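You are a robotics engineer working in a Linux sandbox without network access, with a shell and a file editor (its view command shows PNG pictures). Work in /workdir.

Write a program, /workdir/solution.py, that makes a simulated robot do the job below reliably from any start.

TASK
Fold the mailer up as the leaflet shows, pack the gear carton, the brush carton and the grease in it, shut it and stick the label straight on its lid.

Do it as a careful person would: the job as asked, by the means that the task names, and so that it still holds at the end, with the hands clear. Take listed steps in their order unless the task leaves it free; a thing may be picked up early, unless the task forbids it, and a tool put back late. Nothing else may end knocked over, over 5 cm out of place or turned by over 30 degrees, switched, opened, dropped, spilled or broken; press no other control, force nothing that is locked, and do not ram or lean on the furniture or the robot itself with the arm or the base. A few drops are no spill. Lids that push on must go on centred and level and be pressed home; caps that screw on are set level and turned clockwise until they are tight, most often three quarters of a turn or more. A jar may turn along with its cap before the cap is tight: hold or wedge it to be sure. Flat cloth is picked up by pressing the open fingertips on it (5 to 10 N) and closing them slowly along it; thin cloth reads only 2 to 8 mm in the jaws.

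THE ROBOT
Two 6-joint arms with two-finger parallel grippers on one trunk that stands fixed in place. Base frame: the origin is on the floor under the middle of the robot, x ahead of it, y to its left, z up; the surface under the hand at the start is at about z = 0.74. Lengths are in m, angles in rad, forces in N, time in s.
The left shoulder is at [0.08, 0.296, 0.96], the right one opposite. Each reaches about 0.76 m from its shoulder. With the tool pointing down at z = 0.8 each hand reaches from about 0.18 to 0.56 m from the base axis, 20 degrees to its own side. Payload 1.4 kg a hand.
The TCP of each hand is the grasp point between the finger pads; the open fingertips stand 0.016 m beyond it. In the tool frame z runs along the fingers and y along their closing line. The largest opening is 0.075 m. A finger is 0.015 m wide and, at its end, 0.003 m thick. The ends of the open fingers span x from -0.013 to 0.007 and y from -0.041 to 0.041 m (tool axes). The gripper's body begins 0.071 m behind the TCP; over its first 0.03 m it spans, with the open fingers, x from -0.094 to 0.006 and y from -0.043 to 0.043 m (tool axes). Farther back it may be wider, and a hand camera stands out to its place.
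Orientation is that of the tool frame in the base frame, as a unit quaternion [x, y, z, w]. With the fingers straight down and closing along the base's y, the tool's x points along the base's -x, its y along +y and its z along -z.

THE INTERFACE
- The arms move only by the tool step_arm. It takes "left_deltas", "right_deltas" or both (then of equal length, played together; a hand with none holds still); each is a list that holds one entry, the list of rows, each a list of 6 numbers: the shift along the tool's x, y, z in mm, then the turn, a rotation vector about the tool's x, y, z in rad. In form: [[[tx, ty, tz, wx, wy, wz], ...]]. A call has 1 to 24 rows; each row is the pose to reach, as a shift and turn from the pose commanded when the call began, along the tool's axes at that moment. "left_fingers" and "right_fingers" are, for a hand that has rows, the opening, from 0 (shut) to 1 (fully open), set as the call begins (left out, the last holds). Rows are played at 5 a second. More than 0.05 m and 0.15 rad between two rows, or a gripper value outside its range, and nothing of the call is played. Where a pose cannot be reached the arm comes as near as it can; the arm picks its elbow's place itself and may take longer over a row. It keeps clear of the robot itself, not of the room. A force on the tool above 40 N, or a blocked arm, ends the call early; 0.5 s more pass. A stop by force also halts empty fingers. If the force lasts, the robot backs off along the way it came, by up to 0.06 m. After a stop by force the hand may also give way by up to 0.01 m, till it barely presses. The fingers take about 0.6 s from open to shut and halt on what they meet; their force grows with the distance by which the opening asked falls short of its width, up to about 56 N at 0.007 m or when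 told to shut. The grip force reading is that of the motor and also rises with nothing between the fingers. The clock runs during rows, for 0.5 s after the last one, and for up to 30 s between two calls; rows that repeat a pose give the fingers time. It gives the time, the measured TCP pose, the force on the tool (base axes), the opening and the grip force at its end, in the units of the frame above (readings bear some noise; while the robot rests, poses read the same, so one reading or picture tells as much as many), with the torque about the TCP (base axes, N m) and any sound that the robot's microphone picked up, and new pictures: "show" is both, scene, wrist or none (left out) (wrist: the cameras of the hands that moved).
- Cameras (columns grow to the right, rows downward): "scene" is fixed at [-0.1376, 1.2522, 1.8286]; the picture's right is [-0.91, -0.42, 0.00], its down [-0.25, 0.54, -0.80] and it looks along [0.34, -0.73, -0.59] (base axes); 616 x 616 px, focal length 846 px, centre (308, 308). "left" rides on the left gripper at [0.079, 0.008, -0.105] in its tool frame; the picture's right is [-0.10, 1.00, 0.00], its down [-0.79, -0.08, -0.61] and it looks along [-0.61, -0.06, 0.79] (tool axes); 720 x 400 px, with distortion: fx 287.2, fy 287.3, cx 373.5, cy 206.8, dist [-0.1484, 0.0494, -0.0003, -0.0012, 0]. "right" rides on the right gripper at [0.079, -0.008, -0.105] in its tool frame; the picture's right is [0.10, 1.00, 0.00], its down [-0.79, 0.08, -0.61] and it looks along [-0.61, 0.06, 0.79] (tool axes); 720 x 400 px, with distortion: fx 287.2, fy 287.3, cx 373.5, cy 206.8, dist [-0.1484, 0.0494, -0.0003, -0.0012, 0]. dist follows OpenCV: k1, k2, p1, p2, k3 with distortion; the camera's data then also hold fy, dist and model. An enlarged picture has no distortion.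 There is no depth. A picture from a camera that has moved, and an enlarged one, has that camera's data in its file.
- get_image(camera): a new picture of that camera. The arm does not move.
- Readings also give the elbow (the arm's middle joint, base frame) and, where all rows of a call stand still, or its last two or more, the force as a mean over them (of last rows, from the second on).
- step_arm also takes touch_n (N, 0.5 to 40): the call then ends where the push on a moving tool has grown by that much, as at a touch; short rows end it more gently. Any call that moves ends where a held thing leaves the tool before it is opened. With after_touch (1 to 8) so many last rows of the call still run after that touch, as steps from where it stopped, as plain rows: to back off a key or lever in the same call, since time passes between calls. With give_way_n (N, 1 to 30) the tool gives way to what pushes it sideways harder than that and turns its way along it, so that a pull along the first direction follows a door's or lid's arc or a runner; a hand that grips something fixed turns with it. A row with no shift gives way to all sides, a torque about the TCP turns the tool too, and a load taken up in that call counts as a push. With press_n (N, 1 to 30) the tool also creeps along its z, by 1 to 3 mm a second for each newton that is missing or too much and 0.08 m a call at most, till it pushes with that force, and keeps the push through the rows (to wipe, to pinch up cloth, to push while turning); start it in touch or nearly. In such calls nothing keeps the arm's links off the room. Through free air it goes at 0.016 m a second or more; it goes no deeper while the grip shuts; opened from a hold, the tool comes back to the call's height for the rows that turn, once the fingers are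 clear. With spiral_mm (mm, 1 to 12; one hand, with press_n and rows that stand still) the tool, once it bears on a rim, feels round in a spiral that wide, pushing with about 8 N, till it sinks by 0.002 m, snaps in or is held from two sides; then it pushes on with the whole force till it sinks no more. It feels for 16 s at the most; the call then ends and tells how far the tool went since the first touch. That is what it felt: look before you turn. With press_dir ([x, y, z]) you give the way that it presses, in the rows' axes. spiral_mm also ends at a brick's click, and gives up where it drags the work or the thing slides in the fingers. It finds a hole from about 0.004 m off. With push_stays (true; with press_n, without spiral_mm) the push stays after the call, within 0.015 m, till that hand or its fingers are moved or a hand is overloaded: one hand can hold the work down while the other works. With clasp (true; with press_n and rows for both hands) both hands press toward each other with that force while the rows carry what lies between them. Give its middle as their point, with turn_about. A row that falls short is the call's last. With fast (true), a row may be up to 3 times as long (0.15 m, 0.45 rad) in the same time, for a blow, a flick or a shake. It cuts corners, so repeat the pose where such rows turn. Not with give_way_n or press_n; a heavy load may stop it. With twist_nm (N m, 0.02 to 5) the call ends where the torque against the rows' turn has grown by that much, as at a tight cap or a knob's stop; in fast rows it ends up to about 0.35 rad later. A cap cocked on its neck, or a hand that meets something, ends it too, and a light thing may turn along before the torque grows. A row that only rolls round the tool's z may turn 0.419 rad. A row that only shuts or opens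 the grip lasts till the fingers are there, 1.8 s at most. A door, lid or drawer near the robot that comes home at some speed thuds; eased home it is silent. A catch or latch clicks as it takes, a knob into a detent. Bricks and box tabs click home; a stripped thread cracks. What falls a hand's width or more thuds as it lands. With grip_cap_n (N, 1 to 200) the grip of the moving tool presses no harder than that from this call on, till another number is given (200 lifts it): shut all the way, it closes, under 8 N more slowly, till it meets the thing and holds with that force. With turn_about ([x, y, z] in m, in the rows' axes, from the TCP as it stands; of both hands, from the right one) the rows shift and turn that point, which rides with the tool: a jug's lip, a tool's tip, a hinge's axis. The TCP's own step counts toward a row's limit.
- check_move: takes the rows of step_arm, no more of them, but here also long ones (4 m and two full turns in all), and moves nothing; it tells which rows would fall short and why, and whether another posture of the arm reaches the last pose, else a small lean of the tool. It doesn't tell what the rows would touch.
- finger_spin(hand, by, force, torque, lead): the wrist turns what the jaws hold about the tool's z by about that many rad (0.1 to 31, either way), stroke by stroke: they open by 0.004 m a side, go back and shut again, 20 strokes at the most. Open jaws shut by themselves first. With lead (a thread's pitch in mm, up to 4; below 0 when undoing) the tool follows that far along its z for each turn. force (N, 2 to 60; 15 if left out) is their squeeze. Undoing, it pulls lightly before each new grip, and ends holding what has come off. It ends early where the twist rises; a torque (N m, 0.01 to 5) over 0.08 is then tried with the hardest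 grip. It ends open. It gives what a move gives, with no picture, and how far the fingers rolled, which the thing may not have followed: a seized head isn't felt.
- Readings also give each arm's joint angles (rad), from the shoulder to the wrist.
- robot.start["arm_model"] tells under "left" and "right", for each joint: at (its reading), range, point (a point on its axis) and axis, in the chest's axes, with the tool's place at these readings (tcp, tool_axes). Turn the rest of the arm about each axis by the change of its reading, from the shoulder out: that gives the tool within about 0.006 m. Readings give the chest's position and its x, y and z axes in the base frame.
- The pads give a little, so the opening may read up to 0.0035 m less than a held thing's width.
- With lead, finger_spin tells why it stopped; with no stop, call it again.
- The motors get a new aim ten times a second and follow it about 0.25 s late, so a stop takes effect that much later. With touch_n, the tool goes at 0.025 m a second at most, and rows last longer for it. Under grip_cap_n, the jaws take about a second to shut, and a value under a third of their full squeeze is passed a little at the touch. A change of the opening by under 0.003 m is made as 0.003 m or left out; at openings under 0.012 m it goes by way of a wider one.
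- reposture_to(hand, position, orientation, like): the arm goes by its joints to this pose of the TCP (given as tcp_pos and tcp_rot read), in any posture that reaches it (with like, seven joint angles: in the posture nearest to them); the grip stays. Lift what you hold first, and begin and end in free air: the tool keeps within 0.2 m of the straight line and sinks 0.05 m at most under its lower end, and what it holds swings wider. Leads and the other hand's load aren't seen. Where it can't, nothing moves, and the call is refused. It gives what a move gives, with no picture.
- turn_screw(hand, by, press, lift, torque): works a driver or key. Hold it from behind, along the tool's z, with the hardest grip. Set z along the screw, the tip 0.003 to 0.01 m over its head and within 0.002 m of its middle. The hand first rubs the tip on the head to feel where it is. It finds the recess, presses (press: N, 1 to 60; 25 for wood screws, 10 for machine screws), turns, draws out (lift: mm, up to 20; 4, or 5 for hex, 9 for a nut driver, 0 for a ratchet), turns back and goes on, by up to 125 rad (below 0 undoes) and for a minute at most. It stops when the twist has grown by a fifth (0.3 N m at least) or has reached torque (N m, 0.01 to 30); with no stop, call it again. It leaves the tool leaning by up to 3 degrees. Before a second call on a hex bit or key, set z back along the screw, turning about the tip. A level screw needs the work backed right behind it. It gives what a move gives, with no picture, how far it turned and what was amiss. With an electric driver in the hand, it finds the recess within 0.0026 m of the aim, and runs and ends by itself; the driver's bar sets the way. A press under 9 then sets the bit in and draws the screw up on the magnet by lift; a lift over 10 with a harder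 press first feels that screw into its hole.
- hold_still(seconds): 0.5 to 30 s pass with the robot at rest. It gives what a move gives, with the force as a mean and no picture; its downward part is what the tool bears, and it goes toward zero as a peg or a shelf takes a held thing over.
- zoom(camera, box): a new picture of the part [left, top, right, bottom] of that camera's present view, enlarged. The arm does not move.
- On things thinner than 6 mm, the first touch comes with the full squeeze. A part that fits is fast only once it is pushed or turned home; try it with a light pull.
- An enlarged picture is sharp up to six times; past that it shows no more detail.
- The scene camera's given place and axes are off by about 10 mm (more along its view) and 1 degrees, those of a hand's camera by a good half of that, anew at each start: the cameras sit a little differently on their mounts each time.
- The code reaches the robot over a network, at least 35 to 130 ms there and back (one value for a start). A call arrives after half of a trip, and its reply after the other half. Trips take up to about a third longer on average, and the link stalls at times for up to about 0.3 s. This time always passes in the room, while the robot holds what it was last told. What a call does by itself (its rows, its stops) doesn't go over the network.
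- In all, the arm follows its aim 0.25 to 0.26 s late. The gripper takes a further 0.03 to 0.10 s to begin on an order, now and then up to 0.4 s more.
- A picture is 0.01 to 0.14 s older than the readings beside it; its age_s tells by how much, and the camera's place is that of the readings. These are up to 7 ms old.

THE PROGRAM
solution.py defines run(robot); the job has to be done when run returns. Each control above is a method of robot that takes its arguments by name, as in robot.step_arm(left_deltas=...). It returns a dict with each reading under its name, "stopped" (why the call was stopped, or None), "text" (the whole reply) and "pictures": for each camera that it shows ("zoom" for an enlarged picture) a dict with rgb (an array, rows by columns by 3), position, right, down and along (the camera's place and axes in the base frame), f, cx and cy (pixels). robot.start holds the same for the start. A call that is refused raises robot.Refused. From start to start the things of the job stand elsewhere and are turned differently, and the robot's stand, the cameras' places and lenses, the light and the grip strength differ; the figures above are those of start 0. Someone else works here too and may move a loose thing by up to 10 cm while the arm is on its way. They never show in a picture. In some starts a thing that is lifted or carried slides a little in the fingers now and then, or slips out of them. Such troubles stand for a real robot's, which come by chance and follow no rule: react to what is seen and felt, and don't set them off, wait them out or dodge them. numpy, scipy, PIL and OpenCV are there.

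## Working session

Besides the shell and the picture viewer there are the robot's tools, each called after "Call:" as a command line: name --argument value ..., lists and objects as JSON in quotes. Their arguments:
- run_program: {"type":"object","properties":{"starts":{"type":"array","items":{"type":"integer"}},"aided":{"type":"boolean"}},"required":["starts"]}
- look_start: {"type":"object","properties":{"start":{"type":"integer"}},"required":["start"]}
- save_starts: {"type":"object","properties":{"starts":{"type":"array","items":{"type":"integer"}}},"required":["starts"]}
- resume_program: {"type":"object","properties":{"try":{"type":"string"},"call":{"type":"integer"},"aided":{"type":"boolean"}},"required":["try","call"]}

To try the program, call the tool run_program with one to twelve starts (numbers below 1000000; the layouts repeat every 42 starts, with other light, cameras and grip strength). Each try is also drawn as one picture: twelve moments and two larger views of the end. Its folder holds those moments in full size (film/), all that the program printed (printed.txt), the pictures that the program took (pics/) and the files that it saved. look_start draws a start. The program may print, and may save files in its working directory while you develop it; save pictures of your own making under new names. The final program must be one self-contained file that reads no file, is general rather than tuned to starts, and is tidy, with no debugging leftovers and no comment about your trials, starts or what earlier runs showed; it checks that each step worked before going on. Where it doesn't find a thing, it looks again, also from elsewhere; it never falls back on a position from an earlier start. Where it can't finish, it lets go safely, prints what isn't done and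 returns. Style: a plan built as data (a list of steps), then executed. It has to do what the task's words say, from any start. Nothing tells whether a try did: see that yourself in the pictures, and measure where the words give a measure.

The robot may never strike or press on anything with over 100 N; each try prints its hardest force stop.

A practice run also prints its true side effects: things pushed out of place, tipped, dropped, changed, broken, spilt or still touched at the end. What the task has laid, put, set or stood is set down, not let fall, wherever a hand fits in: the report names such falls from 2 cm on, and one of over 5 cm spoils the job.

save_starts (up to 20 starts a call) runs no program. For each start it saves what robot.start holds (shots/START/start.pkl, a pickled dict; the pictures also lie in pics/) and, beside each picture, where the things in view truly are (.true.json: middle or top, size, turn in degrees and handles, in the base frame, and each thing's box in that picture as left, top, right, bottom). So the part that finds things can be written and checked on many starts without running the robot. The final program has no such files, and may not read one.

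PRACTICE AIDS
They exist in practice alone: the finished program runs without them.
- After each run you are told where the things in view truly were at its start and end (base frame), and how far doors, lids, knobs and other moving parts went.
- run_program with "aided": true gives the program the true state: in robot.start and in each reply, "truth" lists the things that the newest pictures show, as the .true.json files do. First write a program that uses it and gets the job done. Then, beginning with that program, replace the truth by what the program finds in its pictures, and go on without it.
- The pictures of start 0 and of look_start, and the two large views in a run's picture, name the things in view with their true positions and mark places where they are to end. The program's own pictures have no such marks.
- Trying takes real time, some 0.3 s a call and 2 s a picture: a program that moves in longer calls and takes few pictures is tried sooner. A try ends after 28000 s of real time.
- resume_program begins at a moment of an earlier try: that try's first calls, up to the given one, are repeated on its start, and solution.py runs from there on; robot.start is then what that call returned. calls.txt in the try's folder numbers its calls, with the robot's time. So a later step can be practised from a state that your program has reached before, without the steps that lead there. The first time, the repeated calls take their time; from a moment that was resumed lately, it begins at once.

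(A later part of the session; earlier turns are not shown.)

```bash
cd /workdir; cat src/g_moves.py
```

```text
# ---------------------------------------------------------------- folding the walls

def over_finger(under, away, then):
    """The holder lifts its end of the blank, a finger goes under it, and the floor is pressed on the bench again."""
    grip, lean = BRIDGES[0].tip, hinge(np.array([-0.215, 0, 0]), [0, 1, 0], -5.7 * DEG)
    brace = then[1] * [-1, -1, 0]
    return [Move({WORKER: [raised(away, 80), raised(away, 25)]}, fingers={WORKER: 0.0}), Move({HOLDER: grip}, rest=0),
            Move({HOLDER: lean @ grip}, 0.005, lean=lean, span=Bridge.span),
            Move({WORKER: [away, under]}, 0.007),
            Move({HOLDER: [(grip, brace), (grip, brace + press(11))], WORKER: then}, 0.004, lean=np.eye(4))]


def lift_front_moves(angles, peak=78):
    """The finger wedges the wall up by its edge; twice, since a fresh crease is stiff."""
    contact = ("front", (62, -104), (62, -113), {0: (90, 25, -38)})
    path = arc(angles, "front", contact, 28, peak, 3.0, 2.0)
    back = slack(arc(angles, "front", contact, peak - 6, spring_back(peak) - 15))
    under = shifted(path[0][0], 0, -7, 0)
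    away = shifted(under, 0, -22, 0)
    lift = over_finger(under, away, path[0])
    return lift + [Move({WORKER: path[1:]}, 0.006, card={"front": 40}, dwell=1), Move({WORKER: back + [away]}, 0.01)] \
        + lift[1:] + [Move({WORKER: path[1:]}, 0.006, card={"front": peak}, dwell=1),
                      Move({WORKER: back + [shifted(back[-1], 0, -15, 50)]}, 0.012, card={"front": spring_back(peak)})]


def front_moves(angles, peak=148):
    """The finger's flank pushes the wall's edge until the wall is steep, then the fingertips press it down."""
    contact = ("front", (45, -104), (45, -113), {30: (90, 30, -22), 100: (90, 30, -5)})
    path = arc(angles, "front", contact, angles["front"], peak, 2.6, 3.0)
    first = shifted(path[0][0], 0, -8, -2)
    back = slack(arc(angles, "front", contact, peak - 6, spring_back(peak) - 15))
    return [Move({WORKER: [raised(first, 70), raised(first, 8), first]}, fingers={WORKER: 0.0}),
            Move({WORKER: [path[0][0]] + path[:2]}, 0.005), Move({WORKER: path[2:4]}, 0.006),
            Move({WORKER: path[4:8]}, 0.006, card={"front": 85}),
            Move({WORKER: path[8:]}, 0.007, card={"front": peak}, exact=True, dwell=3),
            Move({WORKER: back + [raised(back[-1], 50)]}, 0.015, card={"front": spring_back(peak)})]


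BACK_STANCES = {27: (0, 10, 55), 90: (30, 10, 30), 150: (50, 0, 20)}
TUCK_CONTACT = ("tuck", (55, 242), (77, 242), BACK_STANCES)


def lifting_tuck(angles, last, contact=TUCK_CONTACT, inward=0.7):
    """Path that swings the back wall up by the tuck flap, with a push that keeps the finger under the flap."""
    return [(tip, push + [-inward, 0, 0]) for tip, push in arc({**angles, "lid": 9}, "back", contact, angles["back"], last, 1.2)]


def lift_back_moves(angles, peak=65):
    under = hand_at(62, 242, 6, BACK_STANCES[27])
    back = slack(arc(angles, "back", TUCK_CONTACT, peak, spring_back(peak) - 14))
    return over_finger(under, shifted(under, 38, 0, 0), (under, np.array([-0.7, 0, 0.5]))) \
        + [Move({WORKER: lifting_tuck({**angles, "back": 4}, peak)}, 0.014, card={"back": peak}, dwell=1),
           Move({WORKER: back + [shifted(back[-1], 50, 0, 15)]}, 0.025, card={"back": spring_back(peak)})]


def back_moves(angles, peak=150):
    """The finger lifts the tuck flap from its side, slides down the lid and presses the wall."""
    now, stances = angles["back"], BACK_STANCES
    wall = ("back", (50, 102), (50, 102), stances)
    deep = ("tuck", (36, 240), (77, 240), stances)
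    first = arc(angles, "back", deep, now - 7, now - 7)[0][0]
    away = shifted(first, 62, 0, 3)
    rise = lifting_tuck(angles, 90, deep, 0.3)
    over = [arc({**angles, "lid": 3}, "back", ("lid", (50, y), (82, 222), stances), angle, angle, force)[0]
            for y, angle, force in ((185, 112, 1.0), (170, 124, 1.1), (145, 130, 1.4), (120, 133, 2.0))]
    over += arc(angles, "back", wall, 135, 135, 3.0) + arc(angles, "back", wall, peak, peak, 14)
    back = slack(arc(angles, "back", wall, peak - 6, 125))
    back += slack(arc(angles, "back", ("lid", (50, 185), (82, 222), stances), 112, spring_back(peak) - 15))
    return [Move({WORKER: [raised(away, 60), away, first]}, fingers={WORKER: 0.0}),
            Move({WORKER: rise[:3]}, 0.012), Move({WORKER: rise[3:5]}, 0.012), Move({WORKER: rise[5:]}, 0.016, card={"back": 92}),
            Move({WORKER: over[:-1]}, 0.014, card={"back": 140}),
            Move({WORKER: over[-1]}, 0.014, card={"back": peak}, dwell=3),
            Move({WORKER: back}, 0.02, card={"back": spring_back(peak)}, rest=0),
            Move({WORKER: shifted(back[-1], 60, 0, 20)}, 0.02)]


def ear_moves(angles, end, peak=161):
    """Push an ear round from its outer face, far enough for it to spring back to square."""
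    ear, sign = f"right {end} ear", 1 if end == "back" else -1
    stances = {0: (0, 30, 40), 70: (0, 32, 30), 120: (0, 45, 30)} if end == "back" else {0: (100, 45, 0)}
    contact = (ear, (133, 78 * sign), (133, 92 * sign), stances)
    path = arc(angles, ear, contact, angles[ear], peak, 1.0)
    back = slack(arc(angles, ear, contact, peak - 8, spring_back(peak) - 25))
    first = shifted(path[0][0], 0, 9 * sign, 0)
    if end == "back":
        way_in = [shifted(first, 60, -25, 70), shifted(first, 45, 0, 25), shifted(first, 25, 0, 3)]
    else:
        way_in = [raised(first, 70)]
    return [Move({WORKER: way_in + [first]}, 0.02, fingers={WORKER: 0.0}),
            Move({WORKER: path}, 0.008, card={ear: peak}, exact=True, dwell=2),
            Move({WORKER: back + [shifted(back[-1], 20, -15 * sign, 55)]}, 0.012, card={ear: spring_back(peak)})]


def square_back_moves(angles, peak=93):
    """Folding the ears leaves the back wall leaning; a push on the lid's wing stands it up again."""
    contact = ("right wing", (115, 178), (130, 178), {0: (10, 25, 48)})
    path = arc({**angles, "lid": 6, "right wing": 6}, "back", contact, angles["back"], peak, 0.8)
    first = slack(arc(angles, "back", contact, angles["back"] - 8, angles["back"] - 8))[0]
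    last = slack(arc(angles, "back", contact, 76, 76))[0]
    return [Move({WORKER: [shifted(first, 60, -50, 30), shifted(first, 45, 0, 15), first]}, fingers={WORKER: 0.0}),
            Move({WORKER: path}, 0.014, card={"back": peak}, exact=True),
            Move({WORKER: [last, shifted(last, 50, 0, 15)]}, 0.012, card={"back": 87})]


SIDE_CONTACT = ("right inner", (190, -10), (212, -10), {15: (0, 25, 40), 50: (0, 30, 42), 90: (0, 38, 22)})
LOCKED = {"right outer": 90, "right top": 82, "right inner": 98}


def raise_side_moves(angles):
    """The holder tips the box back so that a finger gets under the side flap's end and swings it upright."""
    grip, give = WALL_PINCH.tip, 0 if angles["left inner"] > 45 else 12
    tipped = [tilted(HALF_DEPTH, -24 * share) @ hinge(np.array([0, -HALF_DEPTH * MM, 0]), [1, 0, 0], give * share * DEG) @ grip
              for share in (0, 0.5, 1)]
    path = arc(angles, "right outer", SIDE_CONTACT, 14, 97, 0.9, 0.4)
    back = slack(arc(angles, "right outer", SIDE_CONTACT, 85, 35))
    under = hand_at(198, -26, 7, (0, 25, 42))
    away = shifted(under, 36, 0, 0)
    return [Move({WORKER: [raised(away, 100), raised(away, 50)]}, fingers={WORKER: 0.0}),
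            Move({HOLDER: tipped}, 0.006, lean=tilted(HALF_DEPTH, -24)),
            Move({WORKER: [away, under]}, 0.01),
            Move({HOLDER: [tipped[2], tipped[1], raised(grip, 2)], WORKER: [under, raised(under, 5), path[0]]}, 0.005,
                 card={"right outer": 14}, lean=np.eye(4)),
            Move({HOLDER: (grip, press(8))}),
            Move({WORKER: path}, 0.014, card={"right outer": 97}, dwell=2),
            Move({WORKER: back + [shifted(back[-1], 15, 0, 60)]}, 0.025, card={"right outer": 50})]


def astride(width):
    return hand_at(96.5 - width / 2, -6, 20, (0, 38, 0), (3, 0))


def roll_side_moves(angles):
    """One finger rolls the inner wall over and down, the other comes down behind the outer wall; then they shut."""
    wide = 52

    def rolled(roll):
        top = min(0.7 * roll, 88)
        return {"right outer": 91, "right top": top, "right inner": roll - top}

    def rolling(roll, width=wide, reach=191):
        frame = panel_frames(rolled(roll))["right inner"]
        x, _, z = apply(frame, np.array([reach, 0, -1.4]) * MM) / MM + [0, 0, 1.4]
        pad = x + np.interp(roll, (60, 110), (2.5, 0))
        tip = hand_at(pad, -6, z, (0, 38, np.interp(roll, (0, 70), (22, 0))), (3, width / 2))
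        return tip, np.interp(roll, (0, 40), (1, 2.2)) * frame[:3, 2] if roll < 125 else press(2.5)

    flat = {**angles, "right top": 0, "right inner": 0}
    rise = [(tip @ pose([0, -wide / 2 * MM, 0]), push)
            for tip, push in arc(flat, "right outer", SIDE_CONTACT, min(angles["right outer"], 55) - 7, 91, 0.8)]
    first = rise[0][0]
    return [Move({WORKER: [shifted(first, 45, 0, 45), shifted(first, 25, 0, 15), first]},
                 fingers={WORKER: wide * MM}, grip_cap_n=200),
            Move({WORKER: rise}, 0.014, card=rolled(0)),
            Move({WORKER: [rolling(roll) for roll in range(10, 51, 10)]}, 0.007, card=rolled(50)),
            Move({WORKER: [rolling(roll) for roll in range(60, 101, 10)]}, 0.007, card=rolled(100)),
            Move({WORKER: rolling(120, 48, 195)}, 0.005, {WORKER: 0.048}),
            Move({WORKER: rolling(138, 42, 200)}, 0.005, {WORKER: 0.042}),
            Move({WORKER: rolling(152, 36, 206)}, 0.005, {WORKER: 0.036}),
            Move({WORKER: (astride(27), press(1))}, 0.003, {WORKER: 0.027}),
            Move({WORKER: (astride(19), press(1))}, 0.003, {WORKER: 0.019}, LOCKED)]


def seat_moves(squeeze, width):
    """Bear down on the rolled wall and ease the grip: the sliding fingers draw the tabs into their slots."""
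    grip = astride(12)
    return [Move({WORKER: astride(14)}, 0.003, {WORKER: 0.014}, clicks=2),
            Move({WORKER: (grip, press(2))}, fingers={WORKER: 0.0}, span=(0.005, 0.018), clicks=2, grip_cap_n=20, rest=4),
            Move({WORKER: (grip, press(12))}, clicks=2),
            Move({WORKER: (grip, press(12))}, fingers={WORKER: 0.0}, clicks=2, grip_cap_n=squeeze, rest=4),
            Move({WORKER: (grip, press(6))}, 0.003, {WORKER: width * MM}, clicks=2, grip_cap_n=200, rest=3),
            Move({WORKER: grip}, dwell=1, clicks=2)]


def lock_side_moves(angles):
    """A wall that already stands rolled only needs seating."""
    grip = astride(12)
    if min(angles["right outer"], angles["right inner"]) < 80:
        moves = roll_side_moves(angles)
    else:
        moves = [Move({WORKER: [raised(grip, 95), raised(grip, 50)]}, fingers={WORKER: 0.036}, grip_cap_n=200),
                 Move({WORKER: grip}, 0.008), Move({WORKER: grip}, 0.003, {WORKER: 0.019}, LOCKED)]
    return moves + [move for ease in ((5, 12), (3, 11), (7, 13), (4, 10)) for move in seat_moves(*ease)] \
        + [Move({WORKER: grip}, fingers={WORKER: 0.028}, grip_cap_n=200, rest=2),
           Move({WORKER: [raised(grip, 50), raised(grip, 95)]}, 0.02)]


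# ---------------------------------------------------------------- packing

def hover_move(grasp, width):
    return Move({WORKER: raised(grasp, 70)}, fingers={WORKER: min(width + 0.026, 0.075)}, grip_cap_n=200, rest=2)


def pick_moves(grasp, width):
    return [Move({WORKER: raised(grasp, 35)}, rest=0), Move({WORKER: grasp}, 0.008),
            Move({WORKER: grasp}, fingers={WORKER: 0.0}, span=(width - 0.007, width + 0.003), grip_cap_n=18, rest=6),
            Move({WORKER: [raised(grasp, 15), raised(grasp, 35)]}, 0.015, span=(width - 0.007, width + 0.003), carrying=True)]


def put_moves(grasp, width, rise):
    return [Move({WORKER: [raised(grasp, rise), raised(grasp, 15)]}, 0.02, carrying=True),
            Move({WORKER: (grasp, press(1))}, 0.004, carrying=True),
            Move({WORKER: grasp}, fingers={WORKER: width + 0.008}, grip_cap_n=200, rest=2),
            Move({WORKER: [raised(grasp, 25), raised(grasp, max(rise, 60))]}, 0.015)]


# ---------------------------------------------------------------- wings, tuck flap and lid

def wing_moves(angles, peak=152):
    """Push a wing round from behind, far enough for it to spring back to about square."""
    wing = "right wing"
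    contact = (wing, (121, 181), (130, 181), {0: (90, 45, 0), 90: (75, 45, -12), 150: (55, 50, -15)})
    path = arc(angles, wing, contact, angles[wing], peak, 1.8)
    back = slack(arc(angles, wing, contact, peak - 8, spring_back(peak) - 25))
    first = shifted(path[0][0], 0, 10, 0)
    return [Move({WORKER: [shifted(first, 60, -30, 20), shifted(first, 45, 0, 10), first]}, 0.02, {WORKER: 0.0}),
            Move({WORKER: path}, 0.008, card={wing: peak}, exact=True, dwell=2),
            Move({WORKER: back + [shifted(back[-1], 50, -20, 20)]}, 0.012, card={wing: spring_back(peak)})]


def bend_tuck_moves(angles, peak=74):
    rest = spring_back(peak)
    return [Move({HOLDER: [(TUCK_PINCH.bent(bend), press(3)) for bend in np.linspace(0, peak, 9)]}, 0.012,
                 card={"tuck": peak}, dwell=2),
            Move({HOLDER: [TUCK_PINCH.bent(bend) for bend in np.linspace(peak, rest, 5)]}, 0.012, card={"tuck": rest})]


def on_tuck(angles, lid, tuck, force=0.0):
    """The worker's fingertips on the tuck flap's face; the push has a part toward the crease, to hold the lid up."""
    frame = panel_frames({**angles, "lid": lid, "tuck": tuck})["tuck"]
    tip = behind(frame, "tuck", (0, 255), (0, 275), (75, 50, -15))
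    return tip, force * (frame[:3, 2] - frame[:3, 1] * max(0.0, np.cos(tuck * DEG)))


def lower_lid_moves(angles):
    """Swing the lid down far enough for it to spring back to half open."""
    now = angles["tuck"]
    first = on_tuck(angles, angles["lid"] - 4, now)[0]
    down = [on_tuck(angles, lid, now + lid / 6, 0.3 + lid / 110) for lid in np.linspace(angles["lid"], 76, 9)]
    up = [on_tuck(angles, lid, now)[0] for lid in (66, 55, 42, 34)]
    return [Move({WORKER: [shifted(first, 110, 0, 25), shifted(first, 30, 0, 20), first]}, 0.02, {WORKER: 0.0}),
            Move({WORKER: down}, 0.014, card={"lid": 76}, dwell=1),
            Move({WORKER: up + [shifted(up[-1], 20, -45, 0)]}, 0.014, card={"lid": 41})]


def curl_tuck_moves(angles, peak=114):
    """The finger's flank pushes the tuck flap's edge toward the lid's hinge, which bends the flap under."""
    def on_edge(lid, tuck, force=0.0):
        edge = apply(panel_frames({**angles, "lid": lid, "tuck": tuck})["tuck"], [0, 0.2755, 0])
        tip = hand_at(-14, edge[1] / MM - 7, edge[2] / MM - 14, (90, 40, -6))
        return tip, force * unit(np.array([0, HALF_DEPTH, WALL]) * MM - edge)

    path = [on_edge(*stage) for stage in np.linspace((angles["lid"], angles["tuck"], 0.8), (42, peak, 2.8), 9)]
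    back = [on_edge(*stage)[0] for stage in np.linspace((42, peak), (42, spring_back(peak) - 10), 4)]
    first = shifted(path[0][0], 0, -12, 0)
    return [Move({WORKER: [raised(first, 40), first]}, 0.015, {WORKER: 0.0}),
            Move(BACKSTOP.bracing(path[:5]), 0.005), Move(BACKSTOP.bracing(path[5:]), 0.005, card={"tuck": peak}, dwell=1),
            Move(BACKSTOP.bracing(back + [shifted(back[-1], 0, -15, 0), shifted(back[-1], 0, -15, 45)]), 0.01,
                 card={"tuck": spring_back(peak)})]


def tuck_in_moves(angles, peak=122):
    """One fingertip curls the flap well in and leads it down behind the front wall, while the other keeps the lid low."""
    def leading(y, z, width):
        return hand_at(-4, y, z, (85, 48, -20), (CORNER[0], width / 2))

    def curling(lid, tuck, force=0.0):
        face = panel_frames({**angles, "lid": lid, "tuck": tuck})["tuck"]
        _, y, z = apply(face, [0, 0.266, -CARD / 2]) / MM
        return leading(y, z + 1.4, 58), force * (face[:3, 2] - face[:3, 1] * max(0.0, np.cos(tuck * DEG)))

    lid, now = angles["lid"], angles["tuck"]
    first = curling(lid - 3, now)[0]
    curl = [curling(*stage) for stage in np.linspace((lid, now, 0.3), (lid + 4, now + 20, 1.0), 3)]
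    curl += [curling(*stage) for stage in np.linspace((47, now + 30, 1.8), (47, peak, 4.2), 4)]
    moves = [Move({WORKER: [shifted(first, 0, -10, 20), first]}, 0.012, {WORKER: 0.058}),
             Move(BACKSTOP.bracing(curl[:3]), 0.005), Move(BACKSTOP.bracing(curl[3:]), 0.005, card={"lid": 50, "tuck": peak})]
    for y, z, width, forth, down in ((-36, 76, 53, 4.0, 1.3), (-42, 64, 46, 2.6, 2.5)):
        last = leading(y + 0.5 * (peak - 122), z, width)
        moves.append(Move(BACKSTOP.bracing((last, np.array([0, forth, -down]))), 0.003, {WORKER: width * MM}))
    return moves + [Move(BACKSTOP.bracing([(shifted(last, 0, -14, 3), press(1.5)), shifted(last, 0, -24, 10), shifted(last, 0, -30, 55)]),
                         0.006, card={"lid": 70, "tuck": 102})]


def press_lid_moves(angles):
    contact = ("lid", (0, 208), (0, 208), {0: (60, 35, -10)})
    path = arc({**angles, "tuck": 95}, "lid", contact, angles["lid"] - 6, 90, 2.0)
    return [Move({WORKER: [shifted(path[0][0], 0, -45, 15), raised(path[0][0], 15)]}, 0.02, {WORKER: 0.0}),
            Move({WORKER: path}, 0.005, card={"lid": 91, "tuck": 88}), Move({WORKER: (path[-1][0], press(5))}, 0.005, dwell=2),
            Move({WORKER: [path[-1][0], raised(path[-1][0], 40)]}, 0.008)]


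# ---------------------------------------------------------------- the label
# Label frame: origin in the middle of the end that stands out over the feeder, y along the label, z up.

LABEL_WIDTH, LABEL_LENGTH = 0.056, 0.080
LID_TOP = pose([0, 0, 57.2 * MM], turn([2.2 * DEG, 0, 0]))
LABEL_MIDDLE = 20.7


def label_pinch(reach, rise, slope, skew):
    """Fingertip pose in the label frame: so far in from the end and so high (mm), pointing down the slope."""
    return pose(np.array([0, reach, rise]) * MM, hand_axes(90, skew, slope - 90))


def take_label_moves(slope, skew):
    pinch = label_pinch(15, 2, slope, skew)
    away = shifted(pinch, 0, -30, 0)
    return [Move({WORKER: [raised(away, 30), away]}, fingers={WORKER: 0.024}, grip_cap_n=200),
            Move({WORKER: pinch}, 0.005),
            Move({WORKER: pinch}, fingers={WORKER: 0.0}, rest=5),
            Move({WORKER: shifted(pinch, 0, 0, 15)}, 0.003),
            Move({WORKER: shifted(pinch, 0, 10, 40)}, 0.004),
            Move({WORKER: shifted(pinch, 0, 10, 85)}, 0.005)]


def lay_label_moves(place, skew, free=69.0, slope=48):
    """Set the label's far end down, lower the rest about it and draw the lower finger out from under it."""
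    def holding(angle, *shift):
        at = label_pinch(80 - free * np.cos(angle * DEG) + (slope - angle) / 40, free * np.sin(angle * DEG), slope - 3, skew)
        return place @ (shifted(at @ pose([0, -0.005, 0]), *shift) if shift else at)

    touch = holding(slope + 2)
    return [Move({WORKER: [raised(touch, 30), raised(touch, 10)]}, 0.02, carrying=True),
            Move({WORKER: [holding(angle) for angle in np.linspace(slope + 2, 5, 7)]}, 0.003, carrying=True),
            Move({WORKER: holding(5, 0, 0, 0)}, fingers={WORKER: 0.01}, rest=2),
            Move({WORKER: holding(5, 0, -12, -1)}, 0.002), Move({WORKER: holding(5, 0, -30, 0)}, 0.003),
            Move({WORKER: holding(5, 0, -35, 50)}, 0.02)]


def smooth_label_moves(place):
    """Dab the label down from its far end to its near end."""
    tips = [pose(apply(place, [0, y * MM, 0])) @ hand_at(0, 0, 1.4, (0, 15, 0), CORNER) for y in (72, 56, 40, 24, 7)]
    moves = [Move({WORKER: raised(tips[0], 40)}, fingers={WORKER: 0.028})]
    for tip in tips:
        moves += [Move({WORKER: raised(tip, 10)}, 0.02, rest=0), Move({WORKER: [tip, (tip, press(4))]}, 0.005),
                  Move({WORKER: [tip, raised(tip, 10)]}, 0.01, rest=0)]
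    return moves + [Move({WORKER: raised(tips[-1], 50)})]
```

```bash
cd /workdir; cat src/h_rehearse.py src/hh_grasp.py src/i_route.py
```

```text
# ---------------------------------------------------------------- rehearsing moves
# A margin is the least clearance (m) that moves keep from everything, joints' ends included; below 0 they can't be made.

AMPLE = 0.022
FLOOR_CORNERS = np.array([(x, y, 0) for x in (-80, 80) for y in (-52, 52)]) * MM


def _card_points(spacing=6.0):
    points = {}
    for name, (*_, outline) in PANELS.items():
        low, high = np.min(outline, 0), np.max(outline, 0)
        grid = np.mgrid[low[0] + 3:high[0]:spacing, low[1] + 3:high[1]:spacing].reshape(2, -1).T
        flat = np.vstack([grid[_inside(outline, grid)], outline, _edge_samples(outline, 4.0)[0]])
        points[name] = np.c_[flat, np.zeros(len(flat))] * MM
    return points


CARD_POINTS = _card_points()


def card_blocks(angles, box=np.eye(4)):
    return [Block(box @ frame, CARD_POINTS[name].min(0) - UP * CARD / 2, CARD_POINTS[name].max(0) + UP * CARD / 2)
            for name, frame in panel_frames(angles).items()]


def penalty(margin):
    return np.where(margin > 0, (1 - np.minimum(margin, AMPLE) / AMPLE) ** 2, np.inf)


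class Thing:
    """Something on the bench, with its frame in the middle of its underside."""

    def __init__(self, frame, size):
        self.frame, self.size = frame, np.array(size)

    @property
    def block(self):
        return Block(self.frame, self.size * [-0.5, -0.5, 0], self.size * [0.5, 0.5, 1])

    @property
    def outline(self):
        corners = np.array([(-1, -1), (1, -1), (1, 1), (-1, 1)]) * self.size[:2] / 2
        points = np.vstack([corners, _edge_samples(corners, 0.015)[0]])
        return apply(self.frame, np.c_[points, np.zeros(len(points))])


class Room:
    """The arms and what stands round them."""

    def __init__(self, arms):
        self.arms = arms
        self.edge, self.leaflet, self.feeder, self.label, self.items = 0.0, None, None, None, {}
        self.box, self.angles = None, {name: 0.0 for name in CREASES}

    @property
    def blocks(self):
        blocks = TRUNK + ([self.feeder.block] if self.feeder else [])
        if self.leaflet:
            depth, length, height = self.leaflet.size
            foot = self.leaflet.frame @ pose([-depth / 2, 0, 0], turn([0, 20 * DEG, 0]))
            blocks = blocks + [Block(foot, (0, -length / 2, 0), (depth, length / 2, height))]
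        return blocks

    @property
    def loose_blocks(self):
        card = card_blocks(self.angles, self.box) if self.box is not None else []
        return [block for block in card if block.top > BENCH + 0.008] + [item.block for item in self.items.values()]

    def gaps(self, balls):
        """How clear of the room an arm stands; the fingers may come down to the bench."""
        above = (balls[:, :ARM_BALLS + len(PALM), 2] - balls[:, :ARM_BALLS + len(PALM), 3]).min(1) - BENCH + 0.008
        return np.minimum(least_gaps(self.blocks, balls[:, 2:]), above)

    def postures(self, name, tips):
        """Joints for fingertip poses, with their margin to the joints' ends."""
        arm = self.arms[name]
        q = arm.linkage.joints(tips)
        return q, 0.15 * (arm.linkage.leeway(q - arm.errors[:6]) - 0.07)


class Rehearsal:
    """Moves laid out as snapshots, to be tried with the box at many places at once."""
    CELL, HALF = 0.003, 130

    def __init__(self, moves, angles=None, support=FLOOR_CORNERS):
        self.shots, self.support, self.fields, self.start = [], [support], {}, angles
        tips, widths, lean = {}, {}, np.eye(4)
        for move in moves:
            count = max(len(path) for path in move.paths.values())
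            widths, before, leant = {**widths, **move.fingers}, angles, lean
            angles, lean = angles and {**angles, **move.card}, lean if move.lean is None else move.lean
            for k in range(count):
                share = (k + 1) / count
                tips = {**tips, **{name: path[min(k, len(path) - 1)][0] for name, path in move.paths.items()}}
                if self.differs(tips, 0.008 if k == count - 1 else 0.025):
                    shape = angles and {name: before[name] + share * (angles[name] - before[name]) for name in angles}
                    self.shots.append((tips, widths, shape, blend(leant, lean, share)))
            self.support += [tip[:3, 3] for path in move.paths.values() for tip, push in path if tip[2, 3] < 0.01 and push[2] < -4]
        self.support, self.end = np.vstack(self.support), angles

    def differs(self, tips, least):
        last = self.shots[-1][0] if self.shots else {}
        return any(name not in last or np.abs(tip - last[name]).max(0) @ [0.04, 0.04, 0.04, 1] > least for name, tip in tips.items())

    def margins(self, room, boxes):
        """The margins with the box frame at each of these poses, loose things aside."""
        margin = ((boxes[:, 0, :3] @ self.support.T).min(1) + boxes[:, 0, 3] - room.edge + 0.012) if self.end else np.ones(len(boxes))
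        shots = [self.shots[k] for k in sorted(range(len(self.shots)), key=lambda k: k % 4)]
        tests = [partial(self.reach_margins, room, shot[0]) for shot in shots]
        tests += [partial(self.footprint_margins, thing) for thing in (room.feeder, room.leaflet) if thing and self.end]
        for test in tests + [partial(self.bulk_margins, room, *shot) for shot in shots]:
            alive = np.flatnonzero(margin > 0)
            if len(alive):
                margin[alive] = np.minimum(margin[alive], test(boxes[alive]))
        return margin

    @staticmethod
    def reach_margins(room, tips, boxes):
        return np.min([room.postures(name, boxes @ tip)[1] for name, tip in tips.items()], 0)

    @staticmethod
    def bulk_margins(room, tips, widths, shape, lean, boxes):
        blocks = [block for block in card_blocks(shape, lean) if block.top > 0.03] if shape else []
        gaps, arms = [], []
        for name, tip in tips.items():
            linkage = room.arms[name].linkage
            balls = linkage.balls(linkage.joints(boxes @ tip), hand_balls(widths.get(name, 0.0)))
            wrist = balls[:, 4:ARM_BALLS].copy()
            wrist[..., :3] = (wrist[..., :3] - boxes[:, None, :3, 3]) @ boxes[:, :3, :3]
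            gaps += [room.gaps(balls), least_gaps(blocks, wrist)]
            arms.append(balls[:, 3:])
        if len(arms) == 2:
            gaps += [ball_gaps(a[:, :ARM_BALLS - 3], b) for a, b in (arms, arms[::-1])]
        return np.min(gaps, 0)

    def footprint_margins(self, thing, boxes):
        """Margins between a thing on the bench and all that the card and the hands sweep at its height."""
        height = min(thing.size[2], 0.08) + 0.008
        key = round(height, 2)
        if key not in self.fields:
            free = np.ones((2 * self.HALF,) * 2, np.uint8)
            for tips, widths, shape, lean in self.shots:
                for name, frame in (panel_frames(shape) if shape else {}).items():
                    points = apply(lean @ frame, CARD_POINTS[name])
                    free[self.cells(*points[points[:, 2] < height, :2].T)] = 0
                for name, tip in tips.items():
                    balls = placed(hand_balls(widths.get(name, 0.0)), tip[None, :3, 3], tip[None, :3, :3])[0]
                    balls = balls[balls[:, 2] - balls[:, 3] < height]
                    for row, column, radius in zip(*self.cells(*balls[:, :2].T), balls[:, 3] / self.CELL + 1.5):
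                        cv2.circle(free, (int(column), int(row)), int(radius), 0, -1)
            free = cv2.morphologyEx(free, cv2.MORPH_OPEN, np.ones((3, 3), np.uint8))
            self.fields[key] = (cv2.distanceTransform(free, cv2.DIST_L2, 5) - 1.5) * self.CELL
        places = (thing.outline @ [1, 1j, 0] - (boxes[:, :2, 3] @ [1, 1j])[:, None]) * (boxes[:, 0, :2] @ [1, 1j])[:, None]
        return self.fields[key][self.cells(places.real, places.imag)].min(1)

    def cells(self, x, y):
        return tuple(np.clip(v / self.CELL + self.HALF + 0.5, 0, 2 * self.HALF - 1).astype(int) for v in (y, x))


# ---------------------------------------------------------------- gripping the items and the label

PACKER, LABELLER, PACK_PITCH = "left", "right", 20
Grasp = namedtuple("Grasp", "tip width")
Pinch = namedtuple("Pinch", "cast slope skew")


def item_grasps(size, packing):
    """Grasps in an item's frame. To go into the box, a carton is gripped by its ends."""
    facings = range(0, 360, 30) if size[0] == size[1] else (90, 270) if packing else (0, 90, 180, 270)
    return [Grasp(pose(UP * (5 + pitch / 15) * MM, tool_axes(facing, pitch, facing)), size[0 if facing % 180 == 90 else 1])
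            for facing in facings for pitch in ((PACK_PITCH,) if packing else (5, 20, 35, 45))]


def grasp_margins(room, name, grasp, places, boxes, angles):
    """The margins of a grasp for each of these places of the item and each of these poses of the mailer."""
    margins = np.ones((len(places), len(boxes)))
    others = [item.block for other, item in room.items.items() if other != name]
    card = [block for block in card_blocks(angles) if block.top > 0.008]
    for rise in (0, 70):
        q, leeway = room.postures(PACKER, raised(places @ grasp.tip, rise))
        margins = np.minimum(margins, leeway[:, None])
        alive = margins.max(1) > 0
        if alive.any():
            balls = room.arms[PACKER].linkage.balls(q[alive], hand_balls(min(grasp.width + 0.026, 0.075)))
            local = np.repeat(balls[:, None, 4:], len(boxes), 1)
            local[..., :3] = (local[..., :3] - boxes[:, None, :3, 3]) @ boxes[:, :3, :3]
            to_card = least_gaps(card, local.reshape(-1, *local.shape[2:])).reshape(-1, len(boxes))
            to_room = np.minimum(room.gaps(balls), 2 * least_gaps(others, balls))
            margins[alive] = np.minimum(np.minimum(margins[alive], to_card), to_room[:, None])
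    return margins


def packing_margins(room, name, places, boxes, angles):
    return np.max([grasp_margins(room, name, grasp, places, boxes, angles)
                   for grasp in item_grasps(room.items[name].size, True)], 0)


def packing_grasp(room, name):
    """The best grasp that takes an item from where it lies into the box; None if there is none."""
    item = room.items[name]
    rated = [(grasp_margins(room, name, grasp, item.frame[None], room.box[None], room.angles)[0, 0], grasp)
             for grasp in item_grasps(item.size, True)]
    margin, grasp = max(rated, key=lambda pair: pair[0])
    return grasp if margin > 0.002 else None


def side_place(room, name, box, angles, sweeps):
    """A grasp, and a place to take an item to that is clear of the sweeps (rehearsals with poses of the mailer)
    and from which it can be packed with the mailer at this pose and these angles."""
    item = room.items[name]
    grid = np.mgrid[room.edge + 0.06:0.66:0.025, -0.05:0.6:0.025, 0:np.pi:np.pi / 8].reshape(3, -1).T
    places = pose(-UP * CARD / 2) @ flat_poses(grid[grid[:, 0] > 0.23])
    margins = packing_margins(room, name, places, box[None], angles)[:, 0]
    for other, thing in room.items.items():
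        if other != name:
            margins = np.minimum(margins, np.linalg.norm(places[:, :2, 3] - thing.frame[:2, 3], axis=1) - 0.085)
    places, margins = places[margins > 0], margins[margins > 0]
    for rehearsal, boxes in sweeps:
        for local in np.linalg.inv(places) @ boxes[:, None]:
            margins = np.minimum(margins, rehearsal.footprint_margins(Thing(np.eye(4), item.size), local))
    places, margins, best = places[margins > 0], margins[margins > 0], (np.inf, None, None)
    distances = np.linalg.norm(places[:, :2, 3] - item.frame[:2, 3], axis=1)
    for grasp in item_grasps(item.size, False):
        picking = grasp_margins(room, name, grasp, item.frame[None], room.box[None], room.angles)[0, 0]
        if picking > 0 and len(places):
            putting = grasp_margins(room, name, grasp, places, room.box[None], room.angles)[:, 0]
            costs = penalty(picking) + penalty(np.minimum(margins, putting)) + 0.3 * distances
            best = min(best, (costs.min(), grasp, places[costs.argmin()]), key=lambda way: way[0])
    if best[1] is None:
        raise Failed(f"the {name} can't be gripped where it lies")
    return best[1:]


def label_pinch_for(room):
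    """The flattest and straightest pinch with which the hand gets at the label."""
    bare = copy(room)
    bare.feeder = None

    def cost(pinch):
        margin = Rehearsal(pinch.cast.moves(take_label_moves(pinch.slope, pinch.skew))).margins(bare, room.label[None])[0]
        return 2 * penalty(margin) + ((pinch.slope - 40) / 20) ** 2 + (pinch.skew / 40) ** 2 + 0.05 * (pinch.cast.side < 0)

    return min((Pinch(Cast(LABELLER, side), slope, skew) for side in (1, -1) for slope in (40, 50, 60, 70)
                for skew in (0, -15, -30, -45, 15)), key=cost)


# ---------------------------------------------------------------- where on the bench each phase is done
# The hands reach each fold only with the mailer at certain places, so it is carried about between the phases.

Grip = namedtuple("Grip", "cast hold")
Leg = namedtuple("Leg", "grip boxes rehearsal")
Stop = namedtuple("Stop", "legs grip box rehearsal")
SET_ASIDE_COST = 3.0


def after(angles, moves):
    """The crease angles that these moves leave."""
    for move in moves:
        angles = {**angles, **move.card}
    return angles


def rehearse(grip, steps, angles, support=FLOOR_CORNERS):
    """A rehearsal of taking a hold, doing these steps and letting go."""
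    seen = grip.cast.angles(angles)
    moves = grip.hold.take(seen) if grip.hold else []
    for step in steps:
        moves += step.moves(after(seen, moves), grip.hold)
    moves += grip.hold.leave(after(seen, moves)) if grip.hold else []
    return Rehearsal(grip.cast.moves(moves), angles, support)


class Router:
    """Finds the cheapest way through the phases on a grid of places round the box's present one."""
    STRIDE = np.array([0.02, 0.02, 7.5 * DEG])

    def __init__(self, room, phases):
        self.room, self.phases, angles = room, phases, room.angles
        here = np.r_[room.box[:2, 3], heading(room.box)]
        low = np.minimum(np.ceil(([0.24, -0.2] - here[:2]) / 0.02), 0).astype(int)
        high = np.maximum(np.floor(([0.58, 0.26] - here[:2]) / 0.02), 0).astype(int)
        cells = np.moveaxis(np.mgrid[low[0]:high[0] + 1, low[1]:high[1] + 1, :48], 0, -1)
        self.boxes, self.start = flat_poses(here + cells * self.STRIDE), (-low[0], -low[1], 0)
        self.layers, self.rehearsals, packed = [], [], set()
        for phase in phases:
            items = {name: item for name, item in room.items.items() if name not in packed}
            ways = {grip: rehearse(grip, phase.steps_left(grip, angles), angles) for grip in phase.grips}
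            carries = {grip: rehearse(grip, [], angles, FLOOR_CORNERS / 2) for grip in phase.carriers}
            self.rehearsals.append((ways, carries))
            self.layers.append([{grip: self.margins(rehearsal, items, phase.packs, angles) for grip, rehearsal in ways.items()},
                                {grip: self.margins(rehearsal, items, (), angles) for grip, rehearsal in carries.items()}])
            angles, packed = next(iter(ways.values())).end, packed | set(phase.packs)

    def margins(self, rehearsal, items, packs, angles):
        """Maps of the margin to the room, and to each loose item."""
        boxes = self.boxes.reshape(-1, 4, 4)
        maps = {None: rehearsal.margins(self.room, boxes)}
        alive = maps[None] > 0
        for name, item in items.items():
            maps[name] = np.ones(len(boxes))
            if alive.any():
                maps[name][alive] = rehearsal.footprint_margins(item, boxes[alive])
                if name in packs:
                    picking = packing_margins(self.room, name, item.frame[None], boxes[alive], angles)[0]
                    maps[name][alive] = np.minimum(maps[name][alive], picking)
        return {name: values.reshape(self.boxes.shape[:3]) for name, values in maps.items()}

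    @staticmethod
    def spread(value, toll):
        """From each cell, the least cost of carrying the box on to any cell and paying the value there."""
        cost = np.where(np.isfinite(toll), value + toll, np.inf)
        while True:
            less = np.minimum(cost, minimum_filter(cost, 3, mode=("nearest", "nearest", "wrap")) + toll)
            if (less == cost).all():
                return cost
            cost = less

    def descend(self, cost, final, cell):
        cells = [cell]
        while cost[cells[-1]] < final[cells[-1]]:
            near = cells[-1] + np.mgrid[-1:2, -1:2, -1:2].reshape(3, -1).T
            near[:, 2] %= cost.shape[2]
            near = near[((near >= 0) & (near < cost.shape)).all(1)]
            cells.append(tuple(near[cost[tuple(near.T)].argmin()]))
        return cells

    def solve(self, aside):
        """Cost and stops of the best way, with these items out of it."""
        def cost_of(maps):
            return penalty(np.min([values for name, values in maps.items() if name not in aside], 0))

        value, trail = np.zeros(self.boxes.shape[:3]), []
        for phase, (ways, carries) in reversed(list(zip(self.phases, self.layers))):
            doing = {grip: 4 * cost_of(maps) for grip, maps in ways.items()}
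            values, rounds = [value + np.min(list(doing.values()), 0)], []
            tolls = {grip: 0.02 + 0.3 * cost_of(maps) for grip, maps in carries.items()}
            for _ in range(phase.regrips if tolls else 0):
                costs = {grip: self.spread(values[-1], toll) for grip, toll in tolls.items()}
                totals = {grip: cost + 3 * tolls[grip] + (0.2 if grip in ways else grip.hold.effort) for grip, cost in costs.items()}
                rounds.append((costs, totals))
                values.append(np.min([values[-1], *totals.values()], 0))
            trail.append((doing, values, rounds, tolls))
            value = values[-1]
        cell, stops = self.start, []
        if not np.isfinite(value[cell]):
            return np.inf, None
        for (doing, values, rounds, tolls), (ways, carries) in zip(reversed(trail), self.rehearsals):
            legs = []
            for before, (costs, totals) in reversed(list(zip(values, rounds))):
                grip = min(totals, key=lambda grip: totals[grip][cell])
                if totals[grip][cell] < before[cell]:
                    cells = self.descend(costs[grip], before + tolls[grip], cell)
                    legs.append(Leg(grip, np.array([self.boxes[cell] for cell in cells]), carries[grip]))
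                    cell = cells[-1]
            grip = min(doing, key=lambda grip: doing[grip][cell])
            stops.append(Stop(legs, grip, self.boxes[cell], ways[grip]))
        return value[self.start], stops

    def best(self):
        """The stops, None if there is no way, and the items that have to be set aside for them."""
        names = tuple(self.room.items)
        least, stops = self.solve(names)
        best = (least + SET_ASIDE_COST * len(names), stops, names)
        for count in range(len(names)):
            for aside in combinations(names, count):
                if least + SET_ASIDE_COST * count < best[0] - 0.5:
                    cost, stops = self.solve(aside)
                    best = min(best, (cost + SET_ASIDE_COST * count, stops, aside), key=lambda way: way[0])
        return best[1:]
```

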